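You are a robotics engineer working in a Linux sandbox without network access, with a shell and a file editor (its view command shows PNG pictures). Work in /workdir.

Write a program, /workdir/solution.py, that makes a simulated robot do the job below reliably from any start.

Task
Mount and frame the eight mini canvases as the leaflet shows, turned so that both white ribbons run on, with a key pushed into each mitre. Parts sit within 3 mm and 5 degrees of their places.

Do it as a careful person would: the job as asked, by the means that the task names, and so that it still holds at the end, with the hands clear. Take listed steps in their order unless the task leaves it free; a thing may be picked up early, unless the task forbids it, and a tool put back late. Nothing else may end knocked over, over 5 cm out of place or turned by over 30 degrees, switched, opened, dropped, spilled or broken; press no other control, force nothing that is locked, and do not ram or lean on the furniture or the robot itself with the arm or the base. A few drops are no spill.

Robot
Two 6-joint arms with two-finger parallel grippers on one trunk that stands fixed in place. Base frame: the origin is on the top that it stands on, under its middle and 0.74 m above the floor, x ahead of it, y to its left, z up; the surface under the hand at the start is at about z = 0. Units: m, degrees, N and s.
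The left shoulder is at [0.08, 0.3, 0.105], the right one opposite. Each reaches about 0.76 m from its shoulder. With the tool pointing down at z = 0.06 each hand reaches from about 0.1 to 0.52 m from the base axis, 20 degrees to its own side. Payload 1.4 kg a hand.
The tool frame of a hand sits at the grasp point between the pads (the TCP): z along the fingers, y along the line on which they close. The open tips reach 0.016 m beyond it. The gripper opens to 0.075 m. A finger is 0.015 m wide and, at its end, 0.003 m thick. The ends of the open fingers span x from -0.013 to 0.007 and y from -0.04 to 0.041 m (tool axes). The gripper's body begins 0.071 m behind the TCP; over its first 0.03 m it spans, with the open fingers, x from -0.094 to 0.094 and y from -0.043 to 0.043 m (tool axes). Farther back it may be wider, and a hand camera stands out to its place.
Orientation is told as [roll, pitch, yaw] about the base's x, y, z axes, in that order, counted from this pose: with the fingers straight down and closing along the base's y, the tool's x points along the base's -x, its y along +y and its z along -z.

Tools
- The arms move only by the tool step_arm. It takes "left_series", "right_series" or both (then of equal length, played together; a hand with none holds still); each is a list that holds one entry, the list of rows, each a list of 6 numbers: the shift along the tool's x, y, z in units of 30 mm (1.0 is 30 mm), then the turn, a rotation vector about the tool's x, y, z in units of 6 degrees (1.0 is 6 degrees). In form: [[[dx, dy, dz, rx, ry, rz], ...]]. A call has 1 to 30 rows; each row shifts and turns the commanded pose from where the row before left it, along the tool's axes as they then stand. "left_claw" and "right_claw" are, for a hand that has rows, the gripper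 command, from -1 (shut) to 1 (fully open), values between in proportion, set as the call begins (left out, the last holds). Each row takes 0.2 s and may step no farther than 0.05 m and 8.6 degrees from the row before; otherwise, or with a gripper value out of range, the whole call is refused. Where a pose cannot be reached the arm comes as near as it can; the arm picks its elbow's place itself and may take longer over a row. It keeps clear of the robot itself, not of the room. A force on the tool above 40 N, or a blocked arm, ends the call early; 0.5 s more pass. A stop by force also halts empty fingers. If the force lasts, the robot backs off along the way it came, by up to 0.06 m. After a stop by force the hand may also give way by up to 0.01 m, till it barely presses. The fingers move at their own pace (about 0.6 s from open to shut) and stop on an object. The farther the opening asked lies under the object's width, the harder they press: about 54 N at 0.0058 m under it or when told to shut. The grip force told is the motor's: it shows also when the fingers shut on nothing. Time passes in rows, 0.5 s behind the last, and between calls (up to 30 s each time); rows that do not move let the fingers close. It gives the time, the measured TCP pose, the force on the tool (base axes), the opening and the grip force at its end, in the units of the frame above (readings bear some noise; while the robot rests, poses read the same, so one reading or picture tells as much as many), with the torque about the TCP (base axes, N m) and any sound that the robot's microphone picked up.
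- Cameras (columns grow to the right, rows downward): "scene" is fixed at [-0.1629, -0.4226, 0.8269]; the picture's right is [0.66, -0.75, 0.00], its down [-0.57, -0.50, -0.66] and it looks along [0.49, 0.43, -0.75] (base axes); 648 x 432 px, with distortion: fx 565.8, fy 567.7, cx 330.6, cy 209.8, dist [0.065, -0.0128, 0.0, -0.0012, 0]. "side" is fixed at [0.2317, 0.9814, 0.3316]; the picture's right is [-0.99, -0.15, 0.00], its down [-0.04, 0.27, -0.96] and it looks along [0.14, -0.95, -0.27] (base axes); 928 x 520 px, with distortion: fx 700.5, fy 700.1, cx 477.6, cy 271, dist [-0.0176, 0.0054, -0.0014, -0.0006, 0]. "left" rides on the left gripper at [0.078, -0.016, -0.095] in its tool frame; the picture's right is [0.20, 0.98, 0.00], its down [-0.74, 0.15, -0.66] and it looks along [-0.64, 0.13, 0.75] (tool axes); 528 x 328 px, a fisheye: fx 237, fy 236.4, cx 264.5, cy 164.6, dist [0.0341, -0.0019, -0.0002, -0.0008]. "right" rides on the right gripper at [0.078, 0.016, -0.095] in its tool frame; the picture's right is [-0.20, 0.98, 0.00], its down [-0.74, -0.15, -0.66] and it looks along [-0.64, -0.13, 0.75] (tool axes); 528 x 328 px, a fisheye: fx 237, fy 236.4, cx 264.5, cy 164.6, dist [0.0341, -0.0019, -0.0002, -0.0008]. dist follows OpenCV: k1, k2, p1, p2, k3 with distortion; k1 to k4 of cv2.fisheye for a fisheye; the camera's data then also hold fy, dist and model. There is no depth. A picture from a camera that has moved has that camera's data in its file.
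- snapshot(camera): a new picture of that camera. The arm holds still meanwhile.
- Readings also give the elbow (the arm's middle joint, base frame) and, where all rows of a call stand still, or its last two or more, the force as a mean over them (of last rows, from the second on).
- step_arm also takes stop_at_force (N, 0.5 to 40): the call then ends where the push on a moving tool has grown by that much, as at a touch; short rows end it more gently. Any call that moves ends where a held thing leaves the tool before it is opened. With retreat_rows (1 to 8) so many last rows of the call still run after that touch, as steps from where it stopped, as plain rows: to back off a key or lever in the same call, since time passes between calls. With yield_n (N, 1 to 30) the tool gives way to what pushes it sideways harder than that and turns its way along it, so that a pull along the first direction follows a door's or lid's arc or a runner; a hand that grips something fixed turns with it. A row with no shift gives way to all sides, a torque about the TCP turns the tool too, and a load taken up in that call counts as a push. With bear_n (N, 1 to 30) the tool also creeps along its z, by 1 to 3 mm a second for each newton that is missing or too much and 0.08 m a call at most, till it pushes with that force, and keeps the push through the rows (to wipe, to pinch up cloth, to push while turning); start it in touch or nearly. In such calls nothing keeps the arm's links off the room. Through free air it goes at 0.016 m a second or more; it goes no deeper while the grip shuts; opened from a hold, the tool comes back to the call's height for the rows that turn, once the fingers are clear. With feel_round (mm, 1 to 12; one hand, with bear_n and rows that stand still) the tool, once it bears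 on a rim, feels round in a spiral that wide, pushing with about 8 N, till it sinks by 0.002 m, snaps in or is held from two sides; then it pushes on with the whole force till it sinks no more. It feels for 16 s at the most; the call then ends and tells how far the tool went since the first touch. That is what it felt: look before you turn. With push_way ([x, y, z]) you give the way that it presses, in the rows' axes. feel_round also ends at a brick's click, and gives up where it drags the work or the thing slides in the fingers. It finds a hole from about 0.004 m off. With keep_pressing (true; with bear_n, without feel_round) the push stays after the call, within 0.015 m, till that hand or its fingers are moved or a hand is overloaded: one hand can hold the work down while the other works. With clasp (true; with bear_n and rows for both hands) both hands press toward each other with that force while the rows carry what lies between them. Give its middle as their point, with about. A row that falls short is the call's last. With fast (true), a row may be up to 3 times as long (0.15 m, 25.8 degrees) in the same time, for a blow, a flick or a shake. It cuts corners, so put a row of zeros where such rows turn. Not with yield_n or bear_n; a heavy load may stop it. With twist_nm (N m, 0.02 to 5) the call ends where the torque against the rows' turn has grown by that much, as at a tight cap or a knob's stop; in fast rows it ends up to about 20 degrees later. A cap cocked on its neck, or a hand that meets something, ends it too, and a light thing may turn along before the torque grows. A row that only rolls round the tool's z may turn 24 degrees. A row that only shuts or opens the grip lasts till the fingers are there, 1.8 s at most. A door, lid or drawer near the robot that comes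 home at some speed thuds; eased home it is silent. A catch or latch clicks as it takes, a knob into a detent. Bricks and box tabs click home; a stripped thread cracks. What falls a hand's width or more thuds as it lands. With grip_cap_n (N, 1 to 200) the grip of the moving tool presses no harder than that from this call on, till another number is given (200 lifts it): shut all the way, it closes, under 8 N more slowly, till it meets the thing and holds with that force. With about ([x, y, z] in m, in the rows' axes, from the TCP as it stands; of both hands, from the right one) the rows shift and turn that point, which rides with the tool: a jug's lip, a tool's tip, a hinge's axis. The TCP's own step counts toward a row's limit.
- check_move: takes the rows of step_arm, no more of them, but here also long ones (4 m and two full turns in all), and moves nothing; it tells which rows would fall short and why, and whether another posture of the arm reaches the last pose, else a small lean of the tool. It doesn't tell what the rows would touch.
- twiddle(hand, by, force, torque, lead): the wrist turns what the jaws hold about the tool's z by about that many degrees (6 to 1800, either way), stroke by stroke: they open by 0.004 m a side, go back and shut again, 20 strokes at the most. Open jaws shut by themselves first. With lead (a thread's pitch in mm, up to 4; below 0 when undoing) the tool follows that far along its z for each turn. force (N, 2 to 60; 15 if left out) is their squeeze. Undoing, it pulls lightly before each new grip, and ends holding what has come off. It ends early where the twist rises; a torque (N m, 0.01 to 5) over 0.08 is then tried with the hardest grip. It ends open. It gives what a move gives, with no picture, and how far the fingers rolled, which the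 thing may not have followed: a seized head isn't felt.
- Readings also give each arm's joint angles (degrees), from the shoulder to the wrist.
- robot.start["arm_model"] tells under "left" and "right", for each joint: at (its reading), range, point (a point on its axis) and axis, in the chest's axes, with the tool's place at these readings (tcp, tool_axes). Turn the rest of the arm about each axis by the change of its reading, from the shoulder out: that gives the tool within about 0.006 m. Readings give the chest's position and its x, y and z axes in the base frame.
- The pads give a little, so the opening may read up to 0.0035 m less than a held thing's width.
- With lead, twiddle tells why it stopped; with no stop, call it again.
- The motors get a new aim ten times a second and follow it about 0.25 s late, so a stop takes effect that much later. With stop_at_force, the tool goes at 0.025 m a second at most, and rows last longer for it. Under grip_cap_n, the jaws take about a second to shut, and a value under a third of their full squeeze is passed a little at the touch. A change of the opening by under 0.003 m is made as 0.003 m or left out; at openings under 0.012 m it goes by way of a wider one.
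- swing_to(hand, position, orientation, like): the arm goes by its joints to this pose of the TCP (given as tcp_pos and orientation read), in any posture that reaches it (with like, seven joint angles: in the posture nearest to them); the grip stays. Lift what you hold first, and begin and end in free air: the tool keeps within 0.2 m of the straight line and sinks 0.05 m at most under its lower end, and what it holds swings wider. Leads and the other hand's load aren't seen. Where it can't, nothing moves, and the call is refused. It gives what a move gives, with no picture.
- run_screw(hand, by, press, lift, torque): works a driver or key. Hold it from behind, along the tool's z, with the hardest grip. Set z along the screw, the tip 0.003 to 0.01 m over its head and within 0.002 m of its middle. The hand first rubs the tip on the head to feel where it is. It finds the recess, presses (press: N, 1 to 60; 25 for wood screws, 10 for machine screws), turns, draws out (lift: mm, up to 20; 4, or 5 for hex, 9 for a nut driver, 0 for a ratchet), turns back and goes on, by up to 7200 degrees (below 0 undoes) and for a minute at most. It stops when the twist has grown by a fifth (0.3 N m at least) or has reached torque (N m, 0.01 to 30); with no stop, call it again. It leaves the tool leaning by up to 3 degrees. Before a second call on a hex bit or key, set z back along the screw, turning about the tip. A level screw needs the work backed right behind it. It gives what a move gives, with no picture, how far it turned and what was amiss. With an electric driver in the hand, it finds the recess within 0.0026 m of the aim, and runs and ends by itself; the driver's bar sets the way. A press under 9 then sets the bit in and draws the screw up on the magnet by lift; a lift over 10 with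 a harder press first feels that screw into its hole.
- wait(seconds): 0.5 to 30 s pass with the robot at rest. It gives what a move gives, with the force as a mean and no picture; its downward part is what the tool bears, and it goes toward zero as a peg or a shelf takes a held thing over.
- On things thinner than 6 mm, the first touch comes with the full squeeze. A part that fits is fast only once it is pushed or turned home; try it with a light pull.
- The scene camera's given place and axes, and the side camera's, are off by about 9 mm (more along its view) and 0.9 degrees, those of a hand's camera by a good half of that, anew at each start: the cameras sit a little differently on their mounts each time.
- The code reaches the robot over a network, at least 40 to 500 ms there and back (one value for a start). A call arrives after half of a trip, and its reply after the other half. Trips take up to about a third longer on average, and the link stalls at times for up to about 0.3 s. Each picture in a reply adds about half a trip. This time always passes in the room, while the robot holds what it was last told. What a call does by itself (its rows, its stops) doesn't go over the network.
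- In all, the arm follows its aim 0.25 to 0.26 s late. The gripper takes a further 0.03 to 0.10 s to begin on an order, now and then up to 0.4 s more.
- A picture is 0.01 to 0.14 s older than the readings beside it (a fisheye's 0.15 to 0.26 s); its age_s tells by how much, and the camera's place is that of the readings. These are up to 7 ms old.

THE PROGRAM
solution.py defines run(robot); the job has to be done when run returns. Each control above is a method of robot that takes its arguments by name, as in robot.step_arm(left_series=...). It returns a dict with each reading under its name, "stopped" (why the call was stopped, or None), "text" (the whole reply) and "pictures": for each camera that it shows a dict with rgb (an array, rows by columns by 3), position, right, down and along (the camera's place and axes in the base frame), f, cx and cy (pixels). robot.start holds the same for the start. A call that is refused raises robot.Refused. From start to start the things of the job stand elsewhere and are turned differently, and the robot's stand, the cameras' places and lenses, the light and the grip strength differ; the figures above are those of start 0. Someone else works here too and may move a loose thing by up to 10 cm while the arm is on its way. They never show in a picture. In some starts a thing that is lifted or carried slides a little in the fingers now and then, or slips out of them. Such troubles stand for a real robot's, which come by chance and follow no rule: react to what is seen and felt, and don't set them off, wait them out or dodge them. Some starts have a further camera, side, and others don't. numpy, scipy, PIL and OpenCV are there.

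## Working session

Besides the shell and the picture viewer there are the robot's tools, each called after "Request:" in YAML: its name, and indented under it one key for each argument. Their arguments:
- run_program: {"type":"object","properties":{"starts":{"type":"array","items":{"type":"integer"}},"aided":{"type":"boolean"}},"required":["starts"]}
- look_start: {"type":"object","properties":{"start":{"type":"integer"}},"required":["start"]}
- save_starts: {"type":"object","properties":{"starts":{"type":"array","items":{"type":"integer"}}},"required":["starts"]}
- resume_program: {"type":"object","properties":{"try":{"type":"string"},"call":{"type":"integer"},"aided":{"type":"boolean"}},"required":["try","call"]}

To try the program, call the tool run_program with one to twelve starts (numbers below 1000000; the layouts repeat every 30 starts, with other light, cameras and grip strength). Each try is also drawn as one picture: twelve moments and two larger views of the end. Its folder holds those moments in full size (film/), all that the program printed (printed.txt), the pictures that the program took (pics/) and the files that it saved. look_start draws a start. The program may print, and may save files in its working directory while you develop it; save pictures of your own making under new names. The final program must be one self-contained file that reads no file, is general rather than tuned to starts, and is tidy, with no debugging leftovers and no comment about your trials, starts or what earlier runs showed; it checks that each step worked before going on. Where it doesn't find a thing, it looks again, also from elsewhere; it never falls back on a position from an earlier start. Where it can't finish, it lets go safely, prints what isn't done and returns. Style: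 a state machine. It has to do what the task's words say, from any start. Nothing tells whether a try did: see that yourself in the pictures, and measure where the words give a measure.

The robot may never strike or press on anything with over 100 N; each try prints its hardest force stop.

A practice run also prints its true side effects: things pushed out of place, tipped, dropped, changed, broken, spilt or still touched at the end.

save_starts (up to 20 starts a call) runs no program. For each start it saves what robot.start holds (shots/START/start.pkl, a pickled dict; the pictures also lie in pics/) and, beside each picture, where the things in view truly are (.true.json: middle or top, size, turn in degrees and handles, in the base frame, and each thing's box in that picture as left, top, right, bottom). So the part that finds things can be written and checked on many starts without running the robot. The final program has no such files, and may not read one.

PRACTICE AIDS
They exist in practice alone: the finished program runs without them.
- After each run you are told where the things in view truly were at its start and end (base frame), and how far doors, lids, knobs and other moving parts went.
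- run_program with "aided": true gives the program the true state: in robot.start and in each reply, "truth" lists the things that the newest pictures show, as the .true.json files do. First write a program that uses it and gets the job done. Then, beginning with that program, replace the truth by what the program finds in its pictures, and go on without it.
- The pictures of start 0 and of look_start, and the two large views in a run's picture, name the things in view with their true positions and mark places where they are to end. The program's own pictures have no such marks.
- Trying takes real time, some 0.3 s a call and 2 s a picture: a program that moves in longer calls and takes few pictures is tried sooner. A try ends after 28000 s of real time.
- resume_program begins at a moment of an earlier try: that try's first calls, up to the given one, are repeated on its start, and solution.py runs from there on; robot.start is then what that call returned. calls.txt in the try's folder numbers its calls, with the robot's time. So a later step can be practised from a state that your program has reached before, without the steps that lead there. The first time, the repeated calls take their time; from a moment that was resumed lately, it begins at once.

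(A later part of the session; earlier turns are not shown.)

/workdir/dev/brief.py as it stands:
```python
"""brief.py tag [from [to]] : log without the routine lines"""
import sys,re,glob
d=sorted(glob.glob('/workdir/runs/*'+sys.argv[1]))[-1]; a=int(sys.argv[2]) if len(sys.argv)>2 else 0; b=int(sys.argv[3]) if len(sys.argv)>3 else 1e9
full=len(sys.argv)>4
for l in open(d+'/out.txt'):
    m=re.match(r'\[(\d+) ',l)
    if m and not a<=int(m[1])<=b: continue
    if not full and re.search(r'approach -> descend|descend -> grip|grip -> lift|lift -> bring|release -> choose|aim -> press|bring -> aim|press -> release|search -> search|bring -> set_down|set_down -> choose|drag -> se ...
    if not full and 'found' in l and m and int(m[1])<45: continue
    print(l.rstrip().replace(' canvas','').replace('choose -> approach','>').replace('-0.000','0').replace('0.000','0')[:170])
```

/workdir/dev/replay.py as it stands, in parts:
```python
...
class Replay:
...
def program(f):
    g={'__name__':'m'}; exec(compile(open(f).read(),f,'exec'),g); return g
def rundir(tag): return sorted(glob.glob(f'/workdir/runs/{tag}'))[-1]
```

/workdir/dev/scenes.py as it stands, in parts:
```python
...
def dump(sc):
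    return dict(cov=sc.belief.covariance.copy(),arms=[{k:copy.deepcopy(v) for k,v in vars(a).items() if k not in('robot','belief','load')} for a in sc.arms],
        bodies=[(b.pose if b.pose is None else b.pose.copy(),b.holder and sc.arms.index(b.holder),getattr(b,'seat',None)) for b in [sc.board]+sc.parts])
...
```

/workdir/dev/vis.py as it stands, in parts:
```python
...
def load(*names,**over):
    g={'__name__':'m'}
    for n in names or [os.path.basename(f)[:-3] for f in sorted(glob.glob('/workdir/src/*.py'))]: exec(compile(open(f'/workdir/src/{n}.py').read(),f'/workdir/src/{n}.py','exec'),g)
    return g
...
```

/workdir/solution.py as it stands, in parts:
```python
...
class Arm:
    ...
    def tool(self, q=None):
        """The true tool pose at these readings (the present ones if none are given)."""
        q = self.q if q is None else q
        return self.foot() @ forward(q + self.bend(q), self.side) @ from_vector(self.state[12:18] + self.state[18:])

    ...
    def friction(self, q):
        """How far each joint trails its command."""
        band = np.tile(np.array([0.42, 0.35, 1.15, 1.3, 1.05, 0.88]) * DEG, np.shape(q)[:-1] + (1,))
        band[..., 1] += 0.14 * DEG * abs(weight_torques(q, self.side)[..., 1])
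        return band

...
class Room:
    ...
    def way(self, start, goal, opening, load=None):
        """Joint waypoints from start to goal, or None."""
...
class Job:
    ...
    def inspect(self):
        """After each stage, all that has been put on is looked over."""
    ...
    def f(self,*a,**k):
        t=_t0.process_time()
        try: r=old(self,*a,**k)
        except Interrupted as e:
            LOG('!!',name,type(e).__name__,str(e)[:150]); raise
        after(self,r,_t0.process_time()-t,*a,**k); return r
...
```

View /workdir/v/a.png

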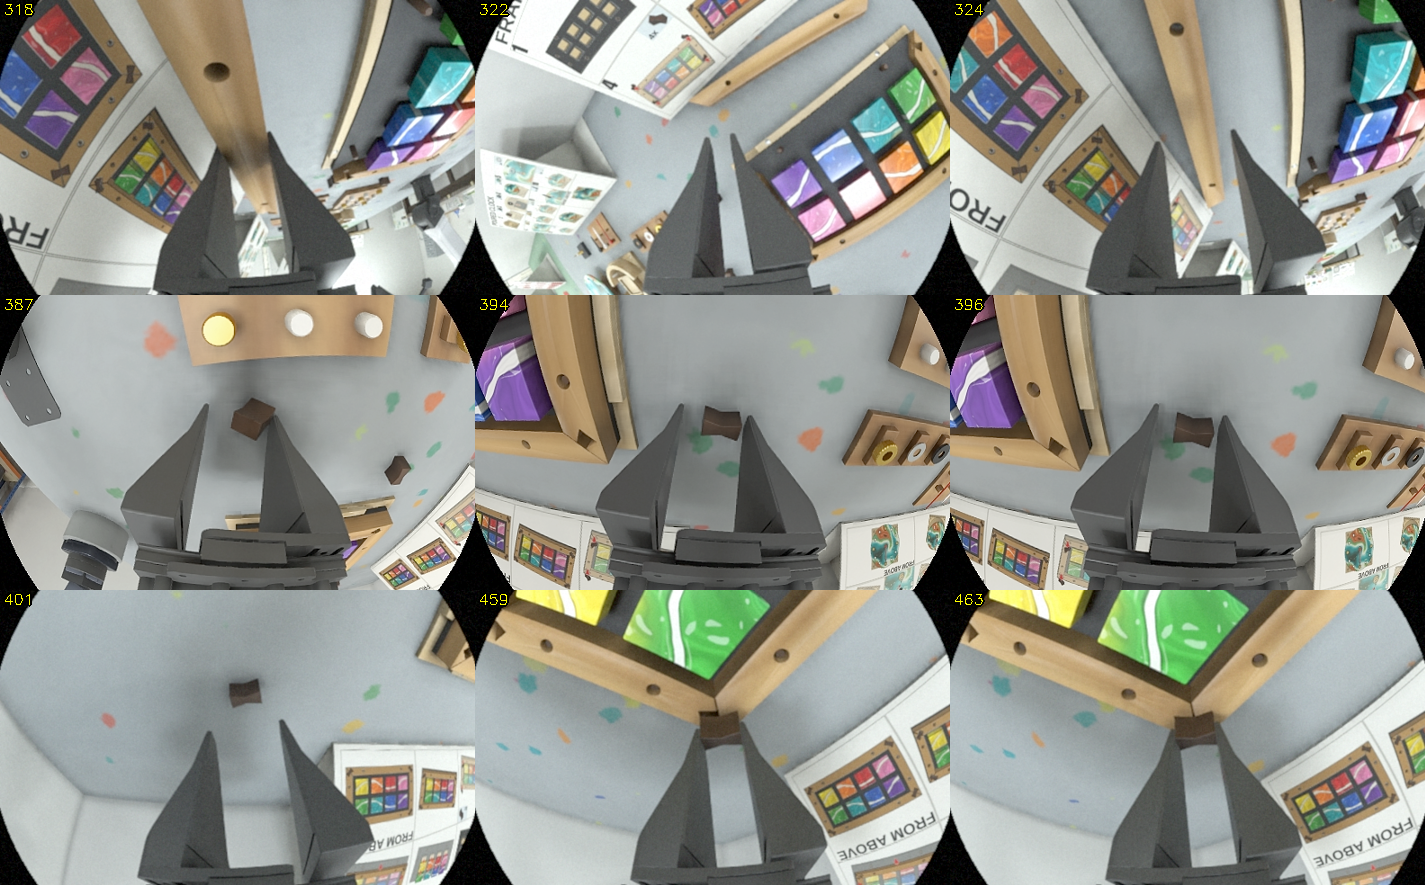

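```bash
cd /workdir/dev && cat replay.py; cat /tmp/snap1.log; ps aux | grep snap.py | head -2
```

```text
import pickle,cv2,numpy as np,sys,glob
sys.path.insert(0,'/workdir/dev')
def records(d):
    f=open(d+'/rec.pkl','rb'); L=[]
    while True:
        try: L.append(pickle.load(f))
        except EOFError: return L
def dec(r):
    if isinstance(r,dict) and r.get('pictures'):
        r=dict(r,pictures={k:dict(p,rgb=cv2.imdecode(np.frombuffer(p['rgb'],np.uint8),1)) for k,p in r['pictures'].items()})
    return r
class Done(BaseException): pass
class Replay:
    replay=True
    class Refused(Exception): pass
    def __init__(s,d,stop=None):
        s.L=records(d); s.start=dec(s.L[0][2]); s.i=0; s.stop=stop
    def __getattr__(s,name):
        def call(**kw):
            s.i+=1
            if s.i>=len(s.L) or (s.stop and s.i>s.stop): raise Done
            n,k,r=s.L[s.i]
            if n!=name: print('DIVERGED at',s.i,n,name); raise Done
            if isinstance(r,str): raise s.Refused(r)
            return dec(r)
        return call
def program(f):
    g={'__name__':'m'}; exec(compile(open(f).read(),f,'exec'),g); return g
def rundir(tag): return sorted(glob.glob(f'/workdir/runs/{tag}'))[-1]
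agent     7065  0.0  0.0   4320  2676 ?        S    02:27   0:00 grep snap.py
```

```bash
cd /workdir/dev && export OMP_NUM_THREADS=1 OPENBLAS_NUM_THREADS=1 && cat > fol.py <<'E'
"""fol.py tag last : replays; stores every follow (target, reached, command, trailing, state) in rundir/fol.pkl"""
from replay import *
import io,contextlib,inspect
d=rundir(sys.argv[1]); g=program(d+'/solution.py'); R=Replay(d,int(sys.argv[2]) if len(sys.argv)>2 else None); out=[]
old=g['Arm'].follow
def follow(s,way,pace=1.0,opening=None,free=True):
    st=[f.function for f in inspect.stack(0)[1:5] if f.function not in('f','<module>','run','_main','glide')]
    q0,tr,i0=s.q.copy(),s.trailing.copy(),R.i
    old(s,way,pace,opening,free)
    out.append(dict(i0=i0,i=R.i,arm=s.name,st=st,q0=q0,way=np.array(way),q=s.q.copy(),cmd=s.command.copy(),tr=tr,free=free,band=s.friction(s.q),err=g['to_vector'](g['inv'](s.tool(np.array(way[-1])))@s.tool())))
g['Arm'].follow=follow
with contextlib.redirect_stdout(io.StringIO()):
    try: g['run'](R)
    except Done: pass
pickle.dump(out,open(d+'/fol.pkl','wb'))
E
time python fol.py 019_start61 620; python - <<'E'
import pickle,numpy as np
np.set_printoptions(precision=2,suppress=True,linewidth=220,floatmode='fixed')
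D=np.pi/180
for o in pickle.load(open('/workdir/runs/019_start61/fol.pkl','rb')):
    if 383<=o['i']<=410 or 432<=o['i']<=442: print(o['i'],o['arm'][0],o['st'][0][:7],'mv',(o['way'][-1]-o['q0'])/D,'miss',(o['q']-o['way'][-1])/D,'cmd-q',(o['cmd']-o['q'])/D,'mm',o['err'][:3]*1e3)
    if o['i'] in(386,393): print(o['tr'],o['band']/D)
E
```

```text
383 r travel mv [ -3.22 -48.37  25.02  -9.70  32.89 -48.80] miss [-0.01  0.13 -0.51  0.50  0.40  0.30] cmd-q [-0.44 -0.72  1.32 -1.58  0.61 -1.22] mm [-0.27 -1.00 -1.66]
384 l travel mv [ 39.05  23.31  21.78  -4.31  -0.94 -68.15] miss [ 1.33 -0.21  0.03  0.19 -1.56  1.64] cmd-q [-1.04  1.08  0.78 -1.57  0.60 -2.66] mm [-8.85 -4.77  0.33]
386 l descend mv [ -0.91   3.81   8.54 -12.25   1.20  -1.03] miss [ 1.15  0.19 -0.06  0.20 -0.24  1.05] cmd-q [-1.52  0.76  0.85 -1.62  1.21 -2.08] mm [-4.64 -2.71  0.61]
[[0.59 0.98 0.69 1.06 0.92 1.00]
 [1.00 0.96 1.00 1.09 0.77 1.33]] [0.42 0.97 1.15 1.30 1.05 0.88]
388 l rise mv [-0.14 -3.42 -8.82 12.26  0.00 -0.14] miss [ 0.78  0.06  0.17  0.13 -0.54  0.15] cmd-q [-1.08 -0.96 -1.32  1.25  0.55 -0.97] mm [-3.77 -2.76  1.28]
389 l travel mv [-14.51  42.62 -54.37  10.75   1.55  86.24] miss [ 0.68 -0.08  0.94 -0.14 -1.08  0.56] cmd-q [-1.10  1.73 -2.09  1.52  2.05  0.31] mm [ 5.83 -6.49  2.81]
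391 l descend mv [ -0.63   1.18   9.10 -10.76   1.04  -0.63] miss [ 0.69  0.22  0.56 -0.09 -1.05  0.72] cmd-q [-1.17  1.46  0.25 -1.38  2.25 -1.83] mm [ 5.27 -6.75  3.26]
393 l descend mv [-0.99  0.04 -1.21  0.28  1.05 -1.13] miss [ 0.60 -0.06  0.40  0.34 -1.03  0.84] cmd-q [-1.10  0.36 -1.78  1.08  2.23 -2.00] mm [ 5.56 -6.09  0.56]
[[0.59 0.91 0.60 1.09 1.14 0.84]
 [1.20 0.96 1.20 1.12 0.77 1.33]] [0.42 1.79 1.15 1.30 1.05 0.88]
395 l descend mv [-0.55 -0.27  0.20 -0.55  1.01 -0.87] miss [ 0.55  0.13  0.85 -0.25 -1.02  0.87] cmd-q [-1.06 -1.84 -0.15 -1.20  2.22 -2.04] mm [ 5.44 -5.73  3.82]
397 l descend mv [-0.50 -0.11 -1.41  0.44  1.01 -0.77] miss [ 0.48  0.11  0.89  0.04 -1.07  0.76] cmd-q [-0.98 -1.04 -2.27  1.38  2.27 -1.93] mm [ 6.63 -4.90  3.65]
398 l rise mv [-0.05 -1.33 -9.28 10.61  0.00 -0.05] miss [ 0.28 -0.00  1.21 -0.47 -0.33  0.06] cmd-q [-0.41 -1.70 -2.59  1.89  0.34 -0.36] mm [ 3.88 -1.54  4.73]
399 l travel mv [-27.62 -66.08  30.39  -6.62   1.61 -20.30] miss [0.62 0.29 0.02 0.91 0.08 1.19] cmd-q [-1.12 -0.80  0.67 -2.36  1.12 -2.36] mm [ 3.88 -3.05  0.68]
400 r travel mv [-19.49  67.85 -35.90  -1.37  -7.06 -36.73] miss [-0.01 -0.11  0.69 -0.73 -0.23  0.12] cmd-q [-0.44  1.77 -1.94 -0.47 -0.70 -1.12] mm [-0.21  0.44  2.36]
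402 r descend mv [ 0.61  2.71  6.30 -8.92  0.10  0.88] miss [-0.10  0.20  0.23  0.06  0.02 -0.07] cmd-q [ 0.59  1.53  0.71 -1.08  0.44  0.98] mm [2.15 0.21 2.08]
404 r descend mv [ 0.58 -0.22 -0.18 -0.01  0.10  0.26] miss [ 0.19  0.01 -0.77  0.05  0.00  0.03] cmd-q [ 0.33 -2.27 -0.54 -0.08  0.43  0.89] mm [-4.18 -0.71 -2.62]
406 r descend mv [-0.30 -0.35  1.09 -0.28  0.03 -0.45] miss [-0.06 -0.00 -0.41  0.23 -0.05  0.06] cmd-q [-0.39 -2.25  1.30 -1.27  0.19 -1.08] mm [-0.96 -0.76 -1.66]
408 r descend mv [-0.32  0.09  0.35 -0.22  0.09 -0.23] miss [-0.10  0.06  0.08 -0.01 -0.08 -0.39] cmd-q [-0.34  0.66  0.80 -1.02  0.49 -0.63] mm [ 0.79 -0.49  0.71]
409 r rise mv [  0.06  -0.56 -10.44  11.01   0.01   0.06] miss [ 0.15 -0.11 -0.32 -0.28 -0.11  0.08] cmd-q [-0.01 -1.00 -1.10  1.21  0.14  0.18] mm [-3.28 -0.16 -1.69]
410 r travel mv [ 18.80 -69.69  39.79  -0.02   6.80  36.08] miss [ 0.38  0.07 -0.20  0.83  0.23  0.08] cmd-q [ 0.14 -0.70  1.08 -0.95  0.68  0.84] mm [ 2.53  0.70 -1.05]
433 l travel mv [ -6.29  17.06 -32.45  -6.91  33.12 -36.70] miss [ 0.40 -0.20  1.45 -1.47 -0.99  0.40] cmd-q [-1.07  1.93 -3.11 -0.22  2.42 -1.87] mm [ 1.80 -5.46  4.89]
435 l descend mv [-0.69  1.36  7.97 -9.34  1.12 -0.30] miss [ 0.31 -0.25  1.84 -1.14 -1.00 -0.12] cmd-q [-0.97  2.04 -1.38 -0.23  2.55 -1.29] mm [ 5.61 -3.15  5.58]
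437 l descend mv [-0.47  0.39 -2.42  1.54  0.93  0.03] miss [ 0.44  0.05  0.87 -0.12 -0.65  0.16] cmd-q [-1.14  1.80 -2.63  1.63  2.20 -0.10] mm [ 5.33 -3.34  3.39]
439 l descend mv [-0.45 -0.30 -0.19 -0.12  0.69  0.02] miss [ 0.40  0.15  0.20 -0.16 -0.69  0.10] cmd-q [-1.10 -1.65 -1.92 -0.54  2.23 -0.06] mm [ 2.14 -4.23  1.65]
441 l descend mv [-0.36 -0.35 -0.23 -0.02  0.66  0.20] miss [ 0.37  0.31 -0.18  0.00 -0.60  0.51] cmd-q [-1.07 -1.81 -1.58 -0.10  2.14 -0.06] mm [ 1.01 -4.47  1.21]
442 l rise mv [-0.05 -1.19 -9.49 10.69 -0.00 -0.05] miss [ 0.30 -0.07  0.70 -0.14 -0.35  0.03] cmd-q [-0.48 -1.42 -2.46  1.64  0.35 -0.41] mm [ 3.28 -2.02  2.17]
real	1m25.176s
user	1m23.117s
sys	0m0.956s
```

```bash
cd /workdir/dev && export OMP_NUM_THREADS=1 OPENBLAS_NUM_THREADS=1 && cat > fp.py <<'E'
import pickle,numpy as np,sys,glob
np.set_printoptions(precision=2,suppress=True,linewidth=220,floatmode='fixed')
D=np.pi/180
for o in pickle.load(open(sorted(glob.glob('/workdir/runs/'+sys.argv[1]))[-1]+'/fol.pkl','rb')):
    if int(sys.argv[2])<=o['i']<=int(sys.argv[3]): print(o['i'],o['arm'][0],o['st'][0][:7],'q',np.round(o['q']/D).astype(int),'miss',(o['q']-o['way'][-1])/D,'cmd-q',(o['cmd']-o['q'])/D,'mm',o['err'][:3]*1e3)
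E
python fol.py 019_start76 270; python fp.py 019_start76 250 270; python fol.py 019_start65 550; python fp.py 019_start65 466 473;  python fp.py 019_start65 508 530
```

```text
250 r rise q [ 48  38  61  80  91 -42] miss [-0.09 -0.37  0.07 -0.03 -0.00 -0.01] cmd-q [-0.05 -0.13 -1.33  1.13  0.01 -0.33] mm [ 0.55 -0.39 -2.18]
252 r travel q [  0 -30 100  70  90   0] miss [ 0.20 -0.28 -0.03 -0.03  0.00 -0.09] cmd-q [-0.57 -0.33  0.85 -1.07 -1.14  0.80] mm [-0.27  0.67 -1.31]
253 l travel q [-16  53  47  61  50 -60] miss [ 0.20 -0.12  0.02 -0.00  0.09  0.42] cmd-q [-0.60  1.55 -1.29 -1.09 -0.86 -1.11] mm [-1.63 -1.21  0.26]
255 l descend q [-13  60  43  56  51 -57] miss [ 0.07  0.47 -1.42  1.16 -0.09  0.12] cmd-q [ 0.47  1.04  0.15 -2.25  0.99  0.97] mm [-2.16 -0.39 -0.93]
257 l descend q [-13  60  44  55  51 -57] miss [ 0.07 -0.08  0.25  0.03 -0.11 -0.05] cmd-q [ 0.45  1.49  0.66 -1.40  0.57 -0.56] mm [ 0.08 -1.37  0.57]
259 l descend q [-13  60  44  55  51 -57] miss [-0.01 -0.01  0.13 -0.16  0.06  0.06] cmd-q [-0.44 -1.91  0.77 -0.58 -0.29 -0.76] mm [0.43 0.18 0.31]
261 l descend q [-13  59  45  55  51 -57] miss [ 0.04  0.28 -0.38  0.34  0.08  0.02] cmd-q [-0.49 -2.19  1.28 -1.72 -0.42  0.55] mm [ 0.68 -0.33  0.80]
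262 l rise q [-13  66  25  69  51 -57] miss [ 0.12  3.61 -2.38  0.02 -0.03  0.02] cmd-q [ 0.02 -2.21  1.34  1.28  0.13  0.31] mm [12.72  2.20 18.07]
263 l travel q [-12  45  60  55  81  73] miss [ 0.03  0.33 -0.06  0.05  0.19  0.16] cmd-q [ 0.49 -2.09  0.97 -1.42  0.73  0.91] mm [-0.17  1.25  2.55]
265 l drag q [-11  51  56  51  81  73] miss [-0.05 -0.38  0.30 -0.10 -0.23  0.16] cmd-q [ 0.57  1.73 -1.34 -1.29  0.82  0.87] mm [ 0.21 -0.75 -2.23]
267 l drag q [-11  52  57  49  81  73] miss [-0.08 -0.42  0.40 -0.24  0.09  0.11] cmd-q [ 0.16  1.87  0.52 -1.13  0.78 -0.91] mm [-1.03 -0.67 -1.94]
268 l drag q [-12  42  75  41  80  72] miss [-0.06  0.15 -0.62 -0.44 -0.41 -0.19] cmd-q [-0.39 -1.95  1.54 -0.92 -0.38 -0.61] mm [-0.42 -5.19 -1.12]
269 l rise q [-12  40  69  49  81  72] miss [ 0.16 -0.03  0.56 -0.35  0.08  0.06] cmd-q [-0.03 -1.76 -1.68  1.65  0.02  0.15] mm [1.51 1.87 1.93]
467 r travel q [-45 -13 131  79  95  29] miss [-0.27 -0.30  0.01  0.23 -0.03 -0.30] cmd-q [-0.11 -0.60  0.87  1.02  0.85  1.04] mm [ 0.66 -1.03 -0.46]
469 r drag q [-47 -14 141  70  95  28] miss [-0.41 -0.42  0.07  0.03 -0.28 -0.46] cmd-q [ 0.09 -0.34  0.81 -1.18  1.11 -0.38] mm [ 0.23 -0.15 -0.35]
471 r drag q [-46 -13 142  68  95  28] miss [ 0.03 -0.11 -0.47  1.06 -0.05  0.03] cmd-q [ 0.30  0.69  1.33 -2.21  0.90  0.79] mm [ 1.83 -1.03 -2.56]
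472 r drag q [-43  -3 135  65  94  31] miss [-0.56  0.18 -0.49  0.01  0.14 -0.02] cmd-q [ 0.89  0.55 -0.97 -1.16 -1.00  0.83] mm [-2.79 -0.14 -1.38]
473 r rise q [-43  -7 128  75  94  32] miss [-0.05  0.22 -0.17 -0.21  0.08 -0.03] cmd-q [ 0.30 -1.17 -1.29  1.40 -0.30  0.60] mm [-1.52  0.52 -0.08]
509 r travel q [-48 -21 135  73  87  25] miss [ 0.21  0.01  0.10 -0.10  0.10  0.57] cmd-q [-0.52 -0.79  0.77 -1.08  0.80 -1.33] mm [0.08 0.42 0.51]
511 r descend q [-49 -21 141  66  87  26] miss [-0.18 -0.12 -0.16 -0.10 -0.02  0.09] cmd-q [-0.18 -0.04  1.00 -1.06 -0.97  0.71] mm [-1.26  0.49 -0.73]
513 r descend q [-48 -20 146  61  86  27] miss [ 0.17  0.23 -0.08  0.38 -0.10  0.40] cmd-q [ 0.32  0.34  0.96 -1.51 -0.89  0.38] mm [ 1.59  0.11 -0.22]
515 r descend q [-48 -20 146  61  87  26] miss [ 0.15 -0.17  0.11  0.20  0.17  0.27] cmd-q [ 0.10  0.69 -1.42 -1.42  0.71 -1.18] mm [ 0.99 -0.58  0.11]
517 r rise q [-48 -24 136  75  87  26] miss [-0.06 -0.33  0.23  0.23 -0.04  0.09] cmd-q [ 0.51 -0.40 -1.55  1.01 -0.18  0.58] mm [ 1.61 -0.71  0.31]
518 r travel q [-49 -22 135  73  87  24] miss [ 0.04 -0.07  0.14 -0.09  0.12 -0.16] cmd-q [-0.35  0.59 -1.45 -1.14  0.76 -0.74] mm [ 0.07 -0.48  0.51]
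520 r descend q [-48 -21 141  66  87  26] miss [ 0.05 -0.08 -0.30  0.24  0.11  0.09] cmd-q [ 0.40  0.61  1.21 -1.44 -1.07  0.58] mm [-0.50  0.15 -1.35]
522 r descend q [-48 -20 146  61  87  26] miss [-0.34 -0.08  0.20 -0.24  0.14 -0.12] cmd-q [ 0.78  0.63  0.78 -1.02 -1.13  0.78] mm [-0.61 -0.84  0.76]
526 r rise q [-48 -24 136  74  87  26] miss [ 0.18  0.23 -0.28  0.15 -0.08  0.12] cmd-q [ 0.34 -0.95 -1.06  1.09 -0.15  0.57] mm [-0.14  0.76 -0.87]
527 r travel q [-48 -22 135  74  87  24] miss [-0.50 -0.21 -0.10  0.27  0.28 -0.52] cmd-q [ 0.17  0.79 -1.25 -1.48  0.57 -0.35] mm [-0.25 -1.97 -0.84]
529 r descend q [-50 -22 142  66  87  24] miss [-0.15 -0.19 -0.01  0.10 -0.01 -0.29] cmd-q [-0.13  0.80  0.94 -1.38 -0.60  0.97] mm [ 0.09 -0.46 -0.37]
```

```bash
cd /workdir && python dev/brief.py 019_start73 425 900 | grep -v "press -> aim" | cut -c1-140 | head -50; echo; python dev/brief.py 019_start75 400 | cut -c1-140;  python dev/brief.py 019_start62 0 295 | cut -c1-140
```

```text
[437 748s] choose -> inspect
[439 752s] inspect -> choose pu0.3/0.3 bl0.4/0.1 te0.5/0.2 gr0.4/0.1 pi0.3/0.3 re0.4/0.2 or0.6/0.3 ye0.6/0.1 sh0.4/0.2 sh0.7/0.2 lo0.5/0.1 l
[439 752s] > key (0.325 -0.456 0 y-105 t0) right cost 0.01 pitch 0 seat (0.235 -0.266 0.028 y-46 t0) sb0
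[483 810s] press -> bring [ 0.35  2.46 42.64  0.42 -0.09  0.16] m3 n0 [ 0.2  0.4 -3. ]
[528 862s] press -> bring [-0.39  1.29 41.17  0.23  0.45 -0.36] m6 n0 [ 0.7 -0.3 -2.9]
[534 873s] > key (0.308 -0.502 0 y-154 t0) right cost 0.01 pitch 0 seat (0.235 -0.267 0.028 y-46 t0) sb0
[574 929s] press -> bring [-0.31  2.10 42.21  0.29 -0.03  0.64] m3 n0 [-0.3 -0.2 -2.8]
[609 970s] press -> bring [-1.06  0.57 41.51  0.01 -0.14  0.35] m6 n0 [-0.2 -1.3 -1.5]
[615 983s] > key (0.383 0.181 0 y-45 t0) left cost 0.02 pitch 0 seat (0.240 0.022 0.028 y-136 t0) sb0
[625 1003s]    MOVED key (0.380 0.183 0 y-40 t0)
[627 1008s] descend -> search [ -3.39 -19.42 -61.64   2.98  -0.51   0.42]
[627 1008s] > key (0.380 0.183 0 y-40 t0) left cost 0.06 pitch 0 seat (0.240 0.022 0.028 y44 t0) sb1
[637 1027s] descend -> search [  4.08  16.96 -62.12  -2.85   0.80   0.27]
[637 1027s] > key (0.142 -0.542 0 y-89 t0) right cost 0.07 pitch 0 seat (0.235 -0.267 0.028 y-46 t0) sb2
[684 1092s] press -> bring [-0.69  1.38 42.92  0.49 -0.37  0.02] m3 n0 [ 0.6  0.4 -2. ]
[719 1132s] press -> bring [-0.10  0.65 42.06 -0.01 -0.11  0.47] m6 n0 [ 0.6  0.8 -1.9]
[725 1144s] > key (0.164 -0.034 0 y85 t0) right cost 0.07 pitch 0 seat (0.235 -0.266 0.028 y-46 t0) sb2
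[761 1198s] press -> bring [ 0.81  1.49 42.00 -0.26 -0.09  0.01] m3 n0 [ 0.6 -0.2 -2.1]
[798 1240s] press -> bring [ 0.38  0.91 43.61 -0.07 -0.32 -0.07] m6 n0 [-0.7  0.6 -2.2]
[804 1253s] > key (0.380 0.183 0 y-45 t0) left cost 0.08 pitch 0 seat (0.240 0.023 0.028 y-136 t0) sb2
[816 1279s] descend -> search [ -4.17 -15.93 -63.47   3.03  -1.00   0.33]
[816 1279s] > key (0.378 0.182 0 y-44 t0) left cost 0.61 pitch 10 seat (0.399 0.020 0.028 y134 t0) sb3
[826 1293s] descend -> search [  5.69 -11.03 -58.16   1.90  -0.93   0.23]
[826 1293s] > key (0.142 -0.542 0 y-89 t0) right cost 0.14 pitch 0 seat (0.235 -0.266 0.028 y-46 t0) sb4
[865 1349s] press -> bring [ 0.17  0.07 42.35 -0.59  0.20  0.01] m3 n0 [ 0.   0.  -1.7]

[420 769s] choose -> inspect
[423 777s] inspect -> choose pu0.4/0.3 bl0.4/0.1 te0.4/0.2 gr0.4/0.2 pi0.9/0.1 re0.4/0.2 or0.3/0.2 ye0.5/0.2 sh0.4/0.2 sh0.9/0.1 lo0.2/0.3 l
[423 777s] > key (0.326 -0.422 0 y69 t0) right cost 0.00 pitch 0 seat (0.242 -0.168 0.028 y135 t0) sb0
[461 827s] > key (0.251 0.219 0 y4 t0) left cost 0.00 pitch 0 seat (0.243 0.120 0.028 y45 t0) sb0
[487 864s] > key (0.408 -0.446 0 y-120 t0) right cost 0.02 pitch 0 seat (0.401 -0.168 0.028 y45 t0) sb0
[512 904s] > key (0.691 0.265 0 y157 t0) left cost 2.01 pitch 48 STAGE (0.131 -0.053 0 y99 t0) sb0
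[522 922s]    MOVED key held [  14.05    0.17   25.62 -168.61   -1.46   61.14]
[529 939s] > key (0.130 -0.054 0 y100 t0) left cost 0.02 pitch 0 seat (0.402 0.120 0.028 y-45 t0) sb0
[555 979s] choose -> inspect
[559 986s] inspect -> None pu0.8/0.4 bl0.6/0.1 te0.8/0.2 gr0.8/0.2 pi0.8/0.1 re0.9/0.2 or0.6/0.3 ye0.7/0.2 sh1.0/0.6 sh0.8/0.4 lo0.6/0.1 lo0
[4 10s] wake -> find_board
[8 19s] find_board -> calibrate (0.321 -0.129 0 y2 t0)
[13 32s] calibrate -> search
[34 85s] > teal (0.481 -0.511 -0.001 y-59 t0) right cost 0.28 pitch 10 seat (0.353 -0.159 0.022 y-90 t0) sb0
[57 125s] > green (0.119 0.131 0 y12 t0) right cost 0.46 pitch 0 seat (0.353 -0.224 0.022 y-90 t0) sb0
[80 165s] > yellow (0.157 -0.215 0 y23 t0) right cost 0.66 pitch 0 seat (0.287 -0.224 0.022 y-90 t0) sb0
[102 210s] > red (0.226 -0.491 -0.001 y-6 t0) right cost 0.98 pitch 20 seat (0.288 -0.094 0.022 y-90 t0) sb0
[123 247s] > blue (0.418 0.151 0 y167 t0) left cost 1.15 pitch 20 seat (0.353 -0.094 0.022 y-90 t0) sb0
[151 299s] > pink (0.632 0.159 0 y-52 t0) left cost 1.60 pitch 36 STAGE (0.122 -0.122 0 y-100 t0) sb0
[161 320s] descend -> search [-28.73  -1.96 -38.05   0.20   0.13   0.06]
[161 320s] > pink (0.631 0.159 0 y-54 t0) left cost 1.63 pitch 36 STAGE (0.122 -0.122 0 y-100 t0) sb1
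[179 352s]    MOVED pink held [   6.50    0.03   19.91   -0.42 -148.46   -0.22]
[181 355s]    MOVED pink held [   7.80   -0.01   20.93   -0.36 -144.54   -0.06]
[186 363s] > purple (0.159 -0.338 0 y36 t0) right cost 1.54 pitch 32 STAGE (0.238 -0.407 0 y-81 t0) sb0
[202 400s] > purple (0.236 -0.406 0 y-81 t0) right cost 0.05 pitch 0 seat (0.353 -0.029 0.022 y-90 t0) sb0
[225 440s] > orange (0.511 0.233 0 y139 t0) left cost 0.88 pitch 10 STAGE (0.165 -0.033 0 y85 t0) sb0
[239 474s] > orange (0.165 -0.032 0 y85 t0) right cost 0.00 pitch 0 seat (0.288 -0.159 0.022 y-90 t0) sb0
[265 528s] choose -> inspect
[267 532s] inspect -> choose pu0.8/0.5 bl0.7/0.8 te0.5/0.5 gr0.5/0.3 pi0.6/0.4 re0.8/0.3 or0.9/0.5 ye0.3/0.8
[267 532s] > short bar (0.308 0.078 0 y1 t0) left cost 0.04 pitch 0 seat (0.321 0.021 0.014 y-0 t0) sb0
[270 540s]    LOST short bar False
[270 540s] approach -> search
[272 544s]    found short bar (0.260 0.097 0 y0 t0)
[272 544s] > short bar (0.443 -0.419 0 y-2 t0) right cost 0.13 pitch 0 seat (0.321 0.021 0.014 y-0 t0) sb0
[294 585s] > short bar (0.260 0.097 0 y0 t0) right cost 0.29 pitch 10 seat (0.320 -0.274 0.014 y180 t0) sb1
```

```bash
cd /workdir/dev && export OMP_NUM_THREADS=1 OPENBLAS_NUM_THREADS=1; cat /tmp/snap1.log; ls -la ../runs/019*/snaps.pkl; cat ../src/c_vision.py | sed -n 1,366p
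```

```text
-rw-r--r-- 1 agent agent 89606880 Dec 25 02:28 ../runs/019_start61/snaps.pkl
-rw-r--r-- 1 agent agent 34817103 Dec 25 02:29 ../runs/019_start62/snaps.pkl
-rw-r--r-- 1 agent agent 39247494 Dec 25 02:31 ../runs/019_start63/snaps.pkl
-rw-r--r-- 1 agent agent 46280322 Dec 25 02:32 ../runs/019_start65/snaps.pkl
# --------------------------------------------------------------------------------------
# Pictures, and fitting solid models to their edges
# --------------------------------------------------------------------------------------

MATERIALS = {  # rough colours of upward and of upright faces
    "table": ((125, 130, 130), (125, 130, 130)),
    "finger": ((42, 42, 40), (42, 42, 40)),
    "board": ((58, 58, 56), (25, 25, 25)),
    "pale": ((222, 195, 140), (145, 118, 75)),
    "dowel": ((95, 70, 55), (45, 30, 22)),
    "bar": ((185, 140, 80), (105, 75, 38)),
    "hole": ((70, 48, 22), (70, 48, 22)),
    "shade": ((35, 25, 14), (35, 25, 14)),
    "key": ((85, 65, 55), (40, 31, 27)),
    "purple": ((105, 55, 160), (62, 30, 98)),
    "blue": ((40, 90, 195), (20, 48, 115)),
    "teal": ((30, 135, 145), (14, 78, 85)),
    "green": ((65, 155, 60), (36, 90, 32)),
    "pink": ((215, 110, 165), (135, 65, 100)),
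    "red": ((185, 42, 42), (110, 22, 24)),
    "orange": ((225, 120, 45), (135, 68, 22)),
    "yellow": ((215, 195, 28), (130, 115, 14)),
}
GLARE = 0.8  # how far blur carries the bright side over an edge (pixels at full contrast)
CHROMA = 1.0  # the extra weight of hue over brightness when edges are compared


class Picture:
    """One picture with its lens. `pose` is where the camera is taken to be."""

    def __init__(self, data):
        self.rgb = np.asarray(data["rgb"], np.float32)
        axes = np.array([data["right"], data["down"], data["along"]], float).T
        self.pose = pose(data["position"], orthonormal(axes))
        self.focal = np.array([data["f"], data.get("fy", data["f"])], float)
        self.centre = np.array([data["cx"], data["cy"]], float)
        self.dist = np.array(data.get("dist", np.zeros(5)), float)
        self.fisheye = data.get("model") == "fisheye"
        self.size = np.array(self.rgb.shape[1::-1])
        self.slopes = {}

    def project(self, points):
        """Pixels of points in the camera's axes."""
        x, y, z, k = points[..., 0], points[..., 1], points[..., 2], self.dist
        if self.fisheye:
            r = np.hypot(x, y) + 1e-12
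            t = np.arctan2(r, z)
            s = np.minimum(t * t, 2.5)
            m = t * (1 + s * (k[0] + s * (k[1] + s * (k[2] + s * k[3])))) / r
            return np.stack([x * m, y * m], -1) * self.focal + self.centre
        z = np.maximum(z, 1e-6)
        x, y = np.clip(x / z, -1.8, 1.8), np.clip(y / z, -1.8, 1.8)
        s = x * x + y * y
        m = 1 + np.minimum(s, 2) * (k[0] + np.minimum(s, 2) * (k[1] + s * k[4]))
        u = x * m + 2 * k[2] * x * y + k[3] * (s + 2 * x * x)
        v = y * m + 2 * k[3] * x * y + k[2] * (s + 2 * y * y)
        return np.stack([u, v], -1) * self.focal + self.centre

    def rays(self, pixels):
        """Unit rays, in the camera's axes, through pixels."""
        n, k = (np.asarray(pixels, float) - self.centre) / self.focal, self.dist
        if self.fisheye:
            t = r = np.linalg.norm(n, axis=-1, keepdims=True) + 1e-12
            for _ in range(4):
                s = np.minimum(t * t, 2.5)
                t = r / (1 + s * (k[0] + s * (k[1] + s * (k[2] + s * k[3]))))
            return np.concatenate([n * np.sin(t) / r, np.cos(t)], -1)
        rays = np.concatenate([n, np.ones_like(n[..., :1])], -1)
        for _ in range(6):
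            rays[..., :2] -= (self.project(rays) - self.centre) / self.focal - n
        return unit(rays)

    def pixels(self, points):
        """Pixels of points in the base frame."""
        return self.project(apply(inv(self.pose), points))

    def inside(self, pixels, margin=3):
        ok = ((pixels >= margin) & (pixels <= self.size - 1 - margin)).all(-1)
        if self.fisheye:
            ok &= np.linalg.norm(pixels - self.centre, axis=-1) < self.size[0] / 2 - 6 - margin
        return ok

    def sample(self, pixels, image=None):
        """Colours at an array (rows, columns, 2) of pixels."""
        pixels = pixels.astype(np.float32)
        return cv2.remap(self.rgb if image is None else image, pixels[..., 0], pixels[..., 1],
                         cv2.INTER_LINEAR, borderMode=cv2.BORDER_REPLICATE)

    def lookup(self, pixels, image):
        """The image's values at the nearest pixels; those outside it take its border's."""
        columns, rows = (np.clip(pixels[..., i] + 0.5, 0, self.size[i] - 1).astype(int) for i in (0, 1))
        return image[rows, columns]

    def lattice(self, step):
        """The middles of squares of step by step pixels."""
        return np.stack(np.meshgrid(*(np.arange(0, n, step) + (step - 1) / 2 for n in self.size)), -1)

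    def slope(self, blur):
        """The colours' gradients along columns and rows."""
        if blur not in self.slopes:
            soft = cv2.GaussianBlur(self.rgb, (0, 0), blur)
            self.slopes[blur] = [cv2.Sobel(soft, -1, a, 1 - a, ksize=1) * (1.25 * blur) for a in (1, 0)]
        return self.slopes[blur]


class Convex:
    """A convex solid of one material."""

    def __init__(self, corners, material):
        self.corners = corners = np.array(corners, float)
        planes = np.unique(ConvexHull(corners).equations.round(7), axis=0)
        self.normals, self.offsets = planes[:, :3], planes[:, 3]
        self.middle = (corners.min(0) + corners.max(0)) / 2
        self.radius = np.linalg.norm(corners - self.middle, axis=1).max()
        self.top, self.side = np.array(MATERIALS[material], np.float32)

    def hit(self, origin, rays):
        """Which rays meet the solid, how far away, and the normals there."""
        rate = rays @ self.normals.T
        depth = -(self.normals @ origin + self.offsets) / np.where(rate == 0, 1e-12, rate)
        entering = np.where(rate < 0, depth, -np.inf)
        enter, leave = entering.max(1), np.where(rate < 0, np.inf, depth).min(1)
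        met = (enter < leave) & (enter > 0)
        return met, enter[met], self.normals[entering[met].argmax(1)]


class Shape:
    """Convex solids, and points with directions along the edges that pictures can show.

    `landmarks` are those of the points without which a match would be ambiguous.
    """

    def __init__(self):
        self.solids = []
        self.bounds = np.zeros((0, 4))
        self.points = np.zeros((0, 3))
        self.tangents = np.zeros((0, 3))
        self.landmarks = []

    def solid(self, corners, material):
        solid = Convex(corners, material)
        self.solids.append(solid)
        self.bounds = np.vstack([self.bounds, np.r_[solid.middle, solid.radius]])

    def edge(self, a, b, spacing):
        a, b = np.array(a, float), np.array(b, float)
        n = max(1, int(round(np.linalg.norm(b - a) / spacing)))
        self.points = np.vstack([self.points, a + np.outer((np.arange(n) + 1) / (n + 1), b - a)])
        self.tangents = np.vstack([self.tangents, np.tile(unit(b - a), (n, 1))])

    def ring(self, outline, z, spacing):
        for a, b in zip(outline, np.roll(outline, -1, 0)):
            self.edge((*a, z), (*b, z), spacing)

    def uprights(self, outline, bottom, top, spacing):
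        for corner in outline:
            self.edge((*corner, bottom), (*corner, top), spacing)

    def prism(self, outline, bottom, top, material, spacing=None):
        """An upright convex prism; with a spacing, its edges are looked for."""
        self.solid([(*c, z) for c in outline for z in (bottom, top)], material)
        if spacing:
            self.ring(outline, bottom, spacing)
            self.ring(outline, top, spacing)
            self.uprights(outline, bottom, top, spacing)


@functools.cache
def skin(shape, count, margin=0.0):
    """The corners of a shape's hull, and points spread over it, each with its normal times its area."""
    corners = np.vstack([solid.corners for solid in shape.solids])
    corners = corners[ConvexHull(corners).vertices]
    corners = corners + margin * np.sign(corners - (corners.min(0) + corners.max(0)) / 2)
    hull = ConvexHull(corners)
    faces = corners[hull.simplices]
    areas = np.linalg.norm(np.cross(faces[:, 1] - faces[:, 0], faces[:, 2] - faces[:, 0]), axis=1) / 2
    chosen = np.searchsorted(np.cumsum(areas), (np.arange(count) + 0.5) / count * areas.sum())
    u, v = (np.outer(np.arange(count), (0.7548777, 0.5698403)) % 1).T
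    shares = np.stack([1 - np.sqrt(u), np.sqrt(u) * (1 - v), np.sqrt(u) * v], 1)
    return corners, np.einsum("nk,nkc->nc", shares, faces[chosen]), hull.equations[chosen, :3] * areas.sum() / count


def rectangle(half_x, half_y, x=0.0, y=0.0):
    return np.array([(1, 1), (-1, 1), (-1, -1), (1, -1)]) * (half_x, half_y) + (x, y)


def circle(radius, x=0.0, y=0.0, corners=12):
    a = np.arange(corners) * 2 * np.pi / corners
    return np.stack([x + radius * np.cos(a), y + radius * np.sin(a)], 1)


def look_along(camera, rays, things):
    """Casts rays (camera's axes) at (shape, pose) things. Gives depths and expected colours."""
    depth = np.full(len(rays), np.inf)
    colours = np.tile(np.array(MATERIALS["table"][0], np.float32), (len(rays), 1))
    if not len(rays):
        return depth, colours
    rays = rays @ camera[:3, :3].T
    axis = unit(rays.mean(0))
    cone = np.arccos(np.clip((rays @ axis).min(), -1, 1))
    for shape, T in things:
        middles = apply(T, shape.bounds[:, :3]) - camera[:3, 3]
        ratio = shape.bounds[:, 3] / np.linalg.norm(middles, axis=1)
        spans, middles = np.where(ratio < 1, np.arcsin(np.minimum(ratio, 1)), np.pi), unit(middles)
        origin = (camera[:3, 3] - T[:3, 3]) @ T[:3, :3]
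        for i in np.flatnonzero(np.arccos(np.clip(middles @ axis, -1, 1)) < cone + spans):
            index, solid = np.flatnonzero(rays @ middles[i] > np.cos(spans[i])), shape.solids[i]
            if len(index):
                met, far, normals = solid.hit(origin, rays[index] @ T[:3, :3])
                nearer = far < depth[index[met]]
                index, up = index[met][nearer], np.clip(normals[nearer] @ T[2, :3], 0, 1)[:, None] ** 2
                depth[index] = far[nearer]
                colours[index] = up * solid.top + (1 - up) * solid.side
    return depth, colours


PROFILE = np.arange(-3.25, 3.3, 0.5)


class Outline:
    """The edges of a shape that should show in a picture, each with its step in colour."""

    def __init__(self, picture, shape, T, others):
        seen = inv(picture.pose) @ T
        points, tangents = apply(seen, shape.points), shape.tangents @ seen[:3, :3].T
        pixels = picture.project(points)
        along = picture.project(points + 1e-4 * tangents) - pixels
        things = [(shape, T)] + list(others)
        distance = np.linalg.norm(points, axis=1)
        length = np.linalg.norm(along, axis=1) / 1e-4 * distance
        keep = np.flatnonzero(picture.inside(pixels) & (length > 0.25 * picture.focal[0]) & (points[:, 2] > 0))
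        depth, _ = look_along(picture.pose, unit(points[keep]), things)
        keep = keep[depth > distance[keep] - 0.6 * MM]
        normals = unit(along[keep])[:, ::-1] * (1, -1)
        across = pixels[keep, None] + PROFILE[:, None] * normals[:, None]
        _, colours = look_along(picture.pose, picture.rays(across.reshape(-1, 2)), things)
        colours = colours.reshape(len(keep), len(PROFILE), 3)
        middle = len(PROFILE) // 2
        step = colours[:, middle] - colours[:, middle - 1]
        hue = unit(step + CHROMA * (step - step.mean(1, keepdims=True)))
        steps = np.einsum("npc,nc->np", np.diff(colours, axis=1), hue)
        fine = np.linspace(-2, 2, 41)
        blurred = steps @ np.exp(-0.5 * ((PROFILE[1:, None] - 0.25 - fine) / 1.15) ** 2)
        bias = fine[blurred.argmax(1)]
        good = (np.linalg.norm(step, axis=1) > 12) & (abs(bias) < 1.5) & (blurred.max(1) > 10)
        self.picture, self.index = picture, keep[good]
        self.points, self.landmarks = shape.points[self.index], np.isin(self.index, shape.landmarks)
        self.normals, self.hue, self.bias = normals[good], hue[good], bias[good]
        self.strength = blurred.max(1)[good]
        self.noise = 0.35 + 0.6 * abs(self.bias) + 6 / self.strength

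    def place(self, T):
        """The edges' pixels with the shape at T, and their rates (6, edges, 2) under small motions."""
        seen = inv(self.picture.pose) @ T
        moved = apply(seen, self.points) + 1e-5 * np.vstack([np.zeros(3), seen[:3, :3].T])[:, None]
        pixels = self.picture.project(moved)
        rates = (pixels[1:] - pixels[0]) / 1e-5
        turns = np.cross(self.points.T[:, :, None], rates, axis=0)
        return pixels[0], np.concatenate([rates, turns])

    def scores(self, pixels, blur):
        """How well the picture shows each edge at (trials, edges, 2) pixels, from about 0 to 1."""
        dx, dy = (self.picture.sample(pixels, g) for g in self.picture.slope(blur))
        weights = (self.hue / (0.6 * self.strength + 5)[:, None]).astype(np.float32)
        step = np.einsum("tnc,nc->tn", dx, weights * self.normals[:, :1].astype(np.float32))
        step += np.einsum("tnc,nc->tn", dy, weights * self.normals[:, 1:].astype(np.float32))
        return np.clip(step, -0.3, 1)

    def search(self, pixels, reach):
        """The offset of the best edge near each pixel, and whether there is one."""
        offsets = np.arange(-reach - 2, reach + 2.1, 0.5)
        across = pixels[:, None] + offsets[:, None] * self.normals[:, None]
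        aside = self.normals[:, None, ::-1] * (1, -1)
        colours = sum(self.picture.sample(across + s * aside) for s in (-1, 0, 1)) / 3
        values = np.einsum("npc,nc->np", colours, self.hue)
        rise = (values[:, 3:] + values[:, 2:-1] - values[:, 1:-2] - values[:, :-3]) * 1.3
        places = offsets[2:-3] + 0.25
        left, mid, right = rise[:, :-2], rise[:, 1:-1], rise[:, 2:]
        worth = np.minimum(mid / self.strength[:, None], 0.8)
        worth *= np.exp(-0.5 * ((places - self.bias[:, None]) / reach) ** 2)
        worth[(mid < left) | (mid < right)] = -1
        rows, best = np.arange(len(pixels)), worth.argmax(1)
        left, mid, right = left[rows, best], mid[rows, best], right[rows, best]
        fraction = np.clip((left - right) / np.minimum(left - 2 * mid + right, -1e-6), -1, 1)
        found = (worth[rows, best] > 0) & (mid > np.maximum(5, 0.2 * self.strength))
        before, after = (np.einsum("nc,nc->n", colours[rows, best + i], abs(self.hue)) + 1 for i in (0, 5))
        contrast = abs(after - before) / (after + before) * self.hue.sum(1) / abs(self.hue).sum(1)
        return places[best] + 0.25 * fraction - self.bias + GLARE * contrast, found


class Fit:
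    """Brings shapes onto a picture's edges.

    `bodies` are (shape, guessed pose) pairs and `covariance` is that of their small motions,
    each in its own axes. `others` only hide things. `motion` is the result, `shares` tell
    how much of each outline was found and `counts` how many edge points that is.
    """

    def __init__(self, picture, bodies, covariance, others=()):
        self.picture, self.bodies, self.others = picture, bodies, list(others)
        self.covariance = covariance
        self.motion = np.zeros(6 * len(bodies))
        self.information = np.zeros_like(covariance)
        self.shares, self.counts = np.zeros(len(bodies)), np.zeros(len(bodies), int)
        self.errors = {}
        self.trace()
        if self.outlines:
            self.seek()
            for reaches in ((4, 2.5), (1.5, 1.5)):
                self.trace()
                for reach in reaches:
                    self.refine(reach)

    def pose(self, i=0):
        return self.bodies[i][1] @ from_vector(self.motion[6 * i:6 * i + 6])

    def trace(self):
        placed = [(shape, self.pose(i)) for i, (shape, _) in enumerate(self.bodies)]
        outlines = {i: Outline(self.picture, *body, placed[:i] + placed[i + 1:] + self.others)
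                    for i, body in enumerate(placed)}
        self.outlines = {i: outline for i, outline in outlines.items() if len(outline.points) >= 5}

    def seek(self):
        """Where the guess may be many pixels off, tries random motions, from coarse to fine."""
        placed = {i: outline.place(self.pose(i)) for i, outline in self.outlines.items()}
        values, axes = np.linalg.eigh(self.covariance)
        root = axes * np.sqrt(np.maximum(values, 0))
        rates = {i: np.einsum("kj,knc->jnc", root[6 * i:6 * i + 6], placed[i][1]) for i in placed}
        width = np.sqrt(np.median(np.concatenate([(r ** 2).sum((0, 2)) for r in rates.values()])))
        total = sum(len(outline.points) for outline in self.outlines.values())
        chance, best, scale = np.random.default_rng(0), np.zeros((1, len(root))), 1.2
        while width * scale > 1.6:
            blur = min((1.5, 2.5, 4, 6), key=lambda b: abs(b - 0.4 * width * scale))
            n = int(np.clip(60 * width * scale, 200, 1200))
            trials = best[chance.integers(len(best), size=n)] + scale * chance.normal(size=(n, len(root)))
            trials[:len(best)] = best
            scores = sum(outline.scores(placed[i][0] + np.tensordot(trials, rates[i], 1), blur).sum(1)
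                         for i, outline in self.outlines.items()) / total
            best, scale = trials[np.argsort(-scores)[:5]], 0.42 * scale
        self.motion = root @ best[0]

    def refine(self, reach):
        edges = {}
        for i, outline in self.outlines.items():
            pixels, rates = outline.place(self.pose(i))
            offsets, found = outline.search(pixels, reach)
            slopes = np.einsum("knc,nc->nk", rates, outline.normals)
            edges[i] = offsets + slopes @ self.motion[6 * i:6 * i + 6], slopes, found
        for scale in (reach, reach / 1.5, reach / 2):
            self.information, pull = np.zeros_like(self.covariance), np.zeros_like(self.motion)
            for i, (targets, slopes, found) in edges.items():
                block = slice(6 * i, 6 * i + 6)
                misses = targets - slopes @ self.motion[block]
                weights = 0.5 * found / self.outlines[i].noise ** 2 / (1 + (misses / (0.7 * scale)) ** 2) ** 2
                self.information[block, block] = slopes.T @ (slopes * weights[:, None])
                pull[block] = slopes.T @ (weights * targets)
            identity = np.eye(len(pull))
            self.motion = np.linalg.solve(self.covariance @ self.information + identity, self.covariance @ pull)
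        self.shares[:], self.counts[:] = 0, 0
        for i, (targets, slopes, found) in edges.items():
            self.errors[i] = np.where(found, targets - slopes @ self.motion[6 * i:6 * i + 6], 9.0)
            matched, landmarks = abs(self.errors[i]) < 1.0, self.outlines[i].landmarks
            self.counts[i] = matched.sum()
            self.shares[i] = min(matched.mean(), 1.4 * matched[landmarks].mean() if landmarks.sum() > 5 else 1)
```

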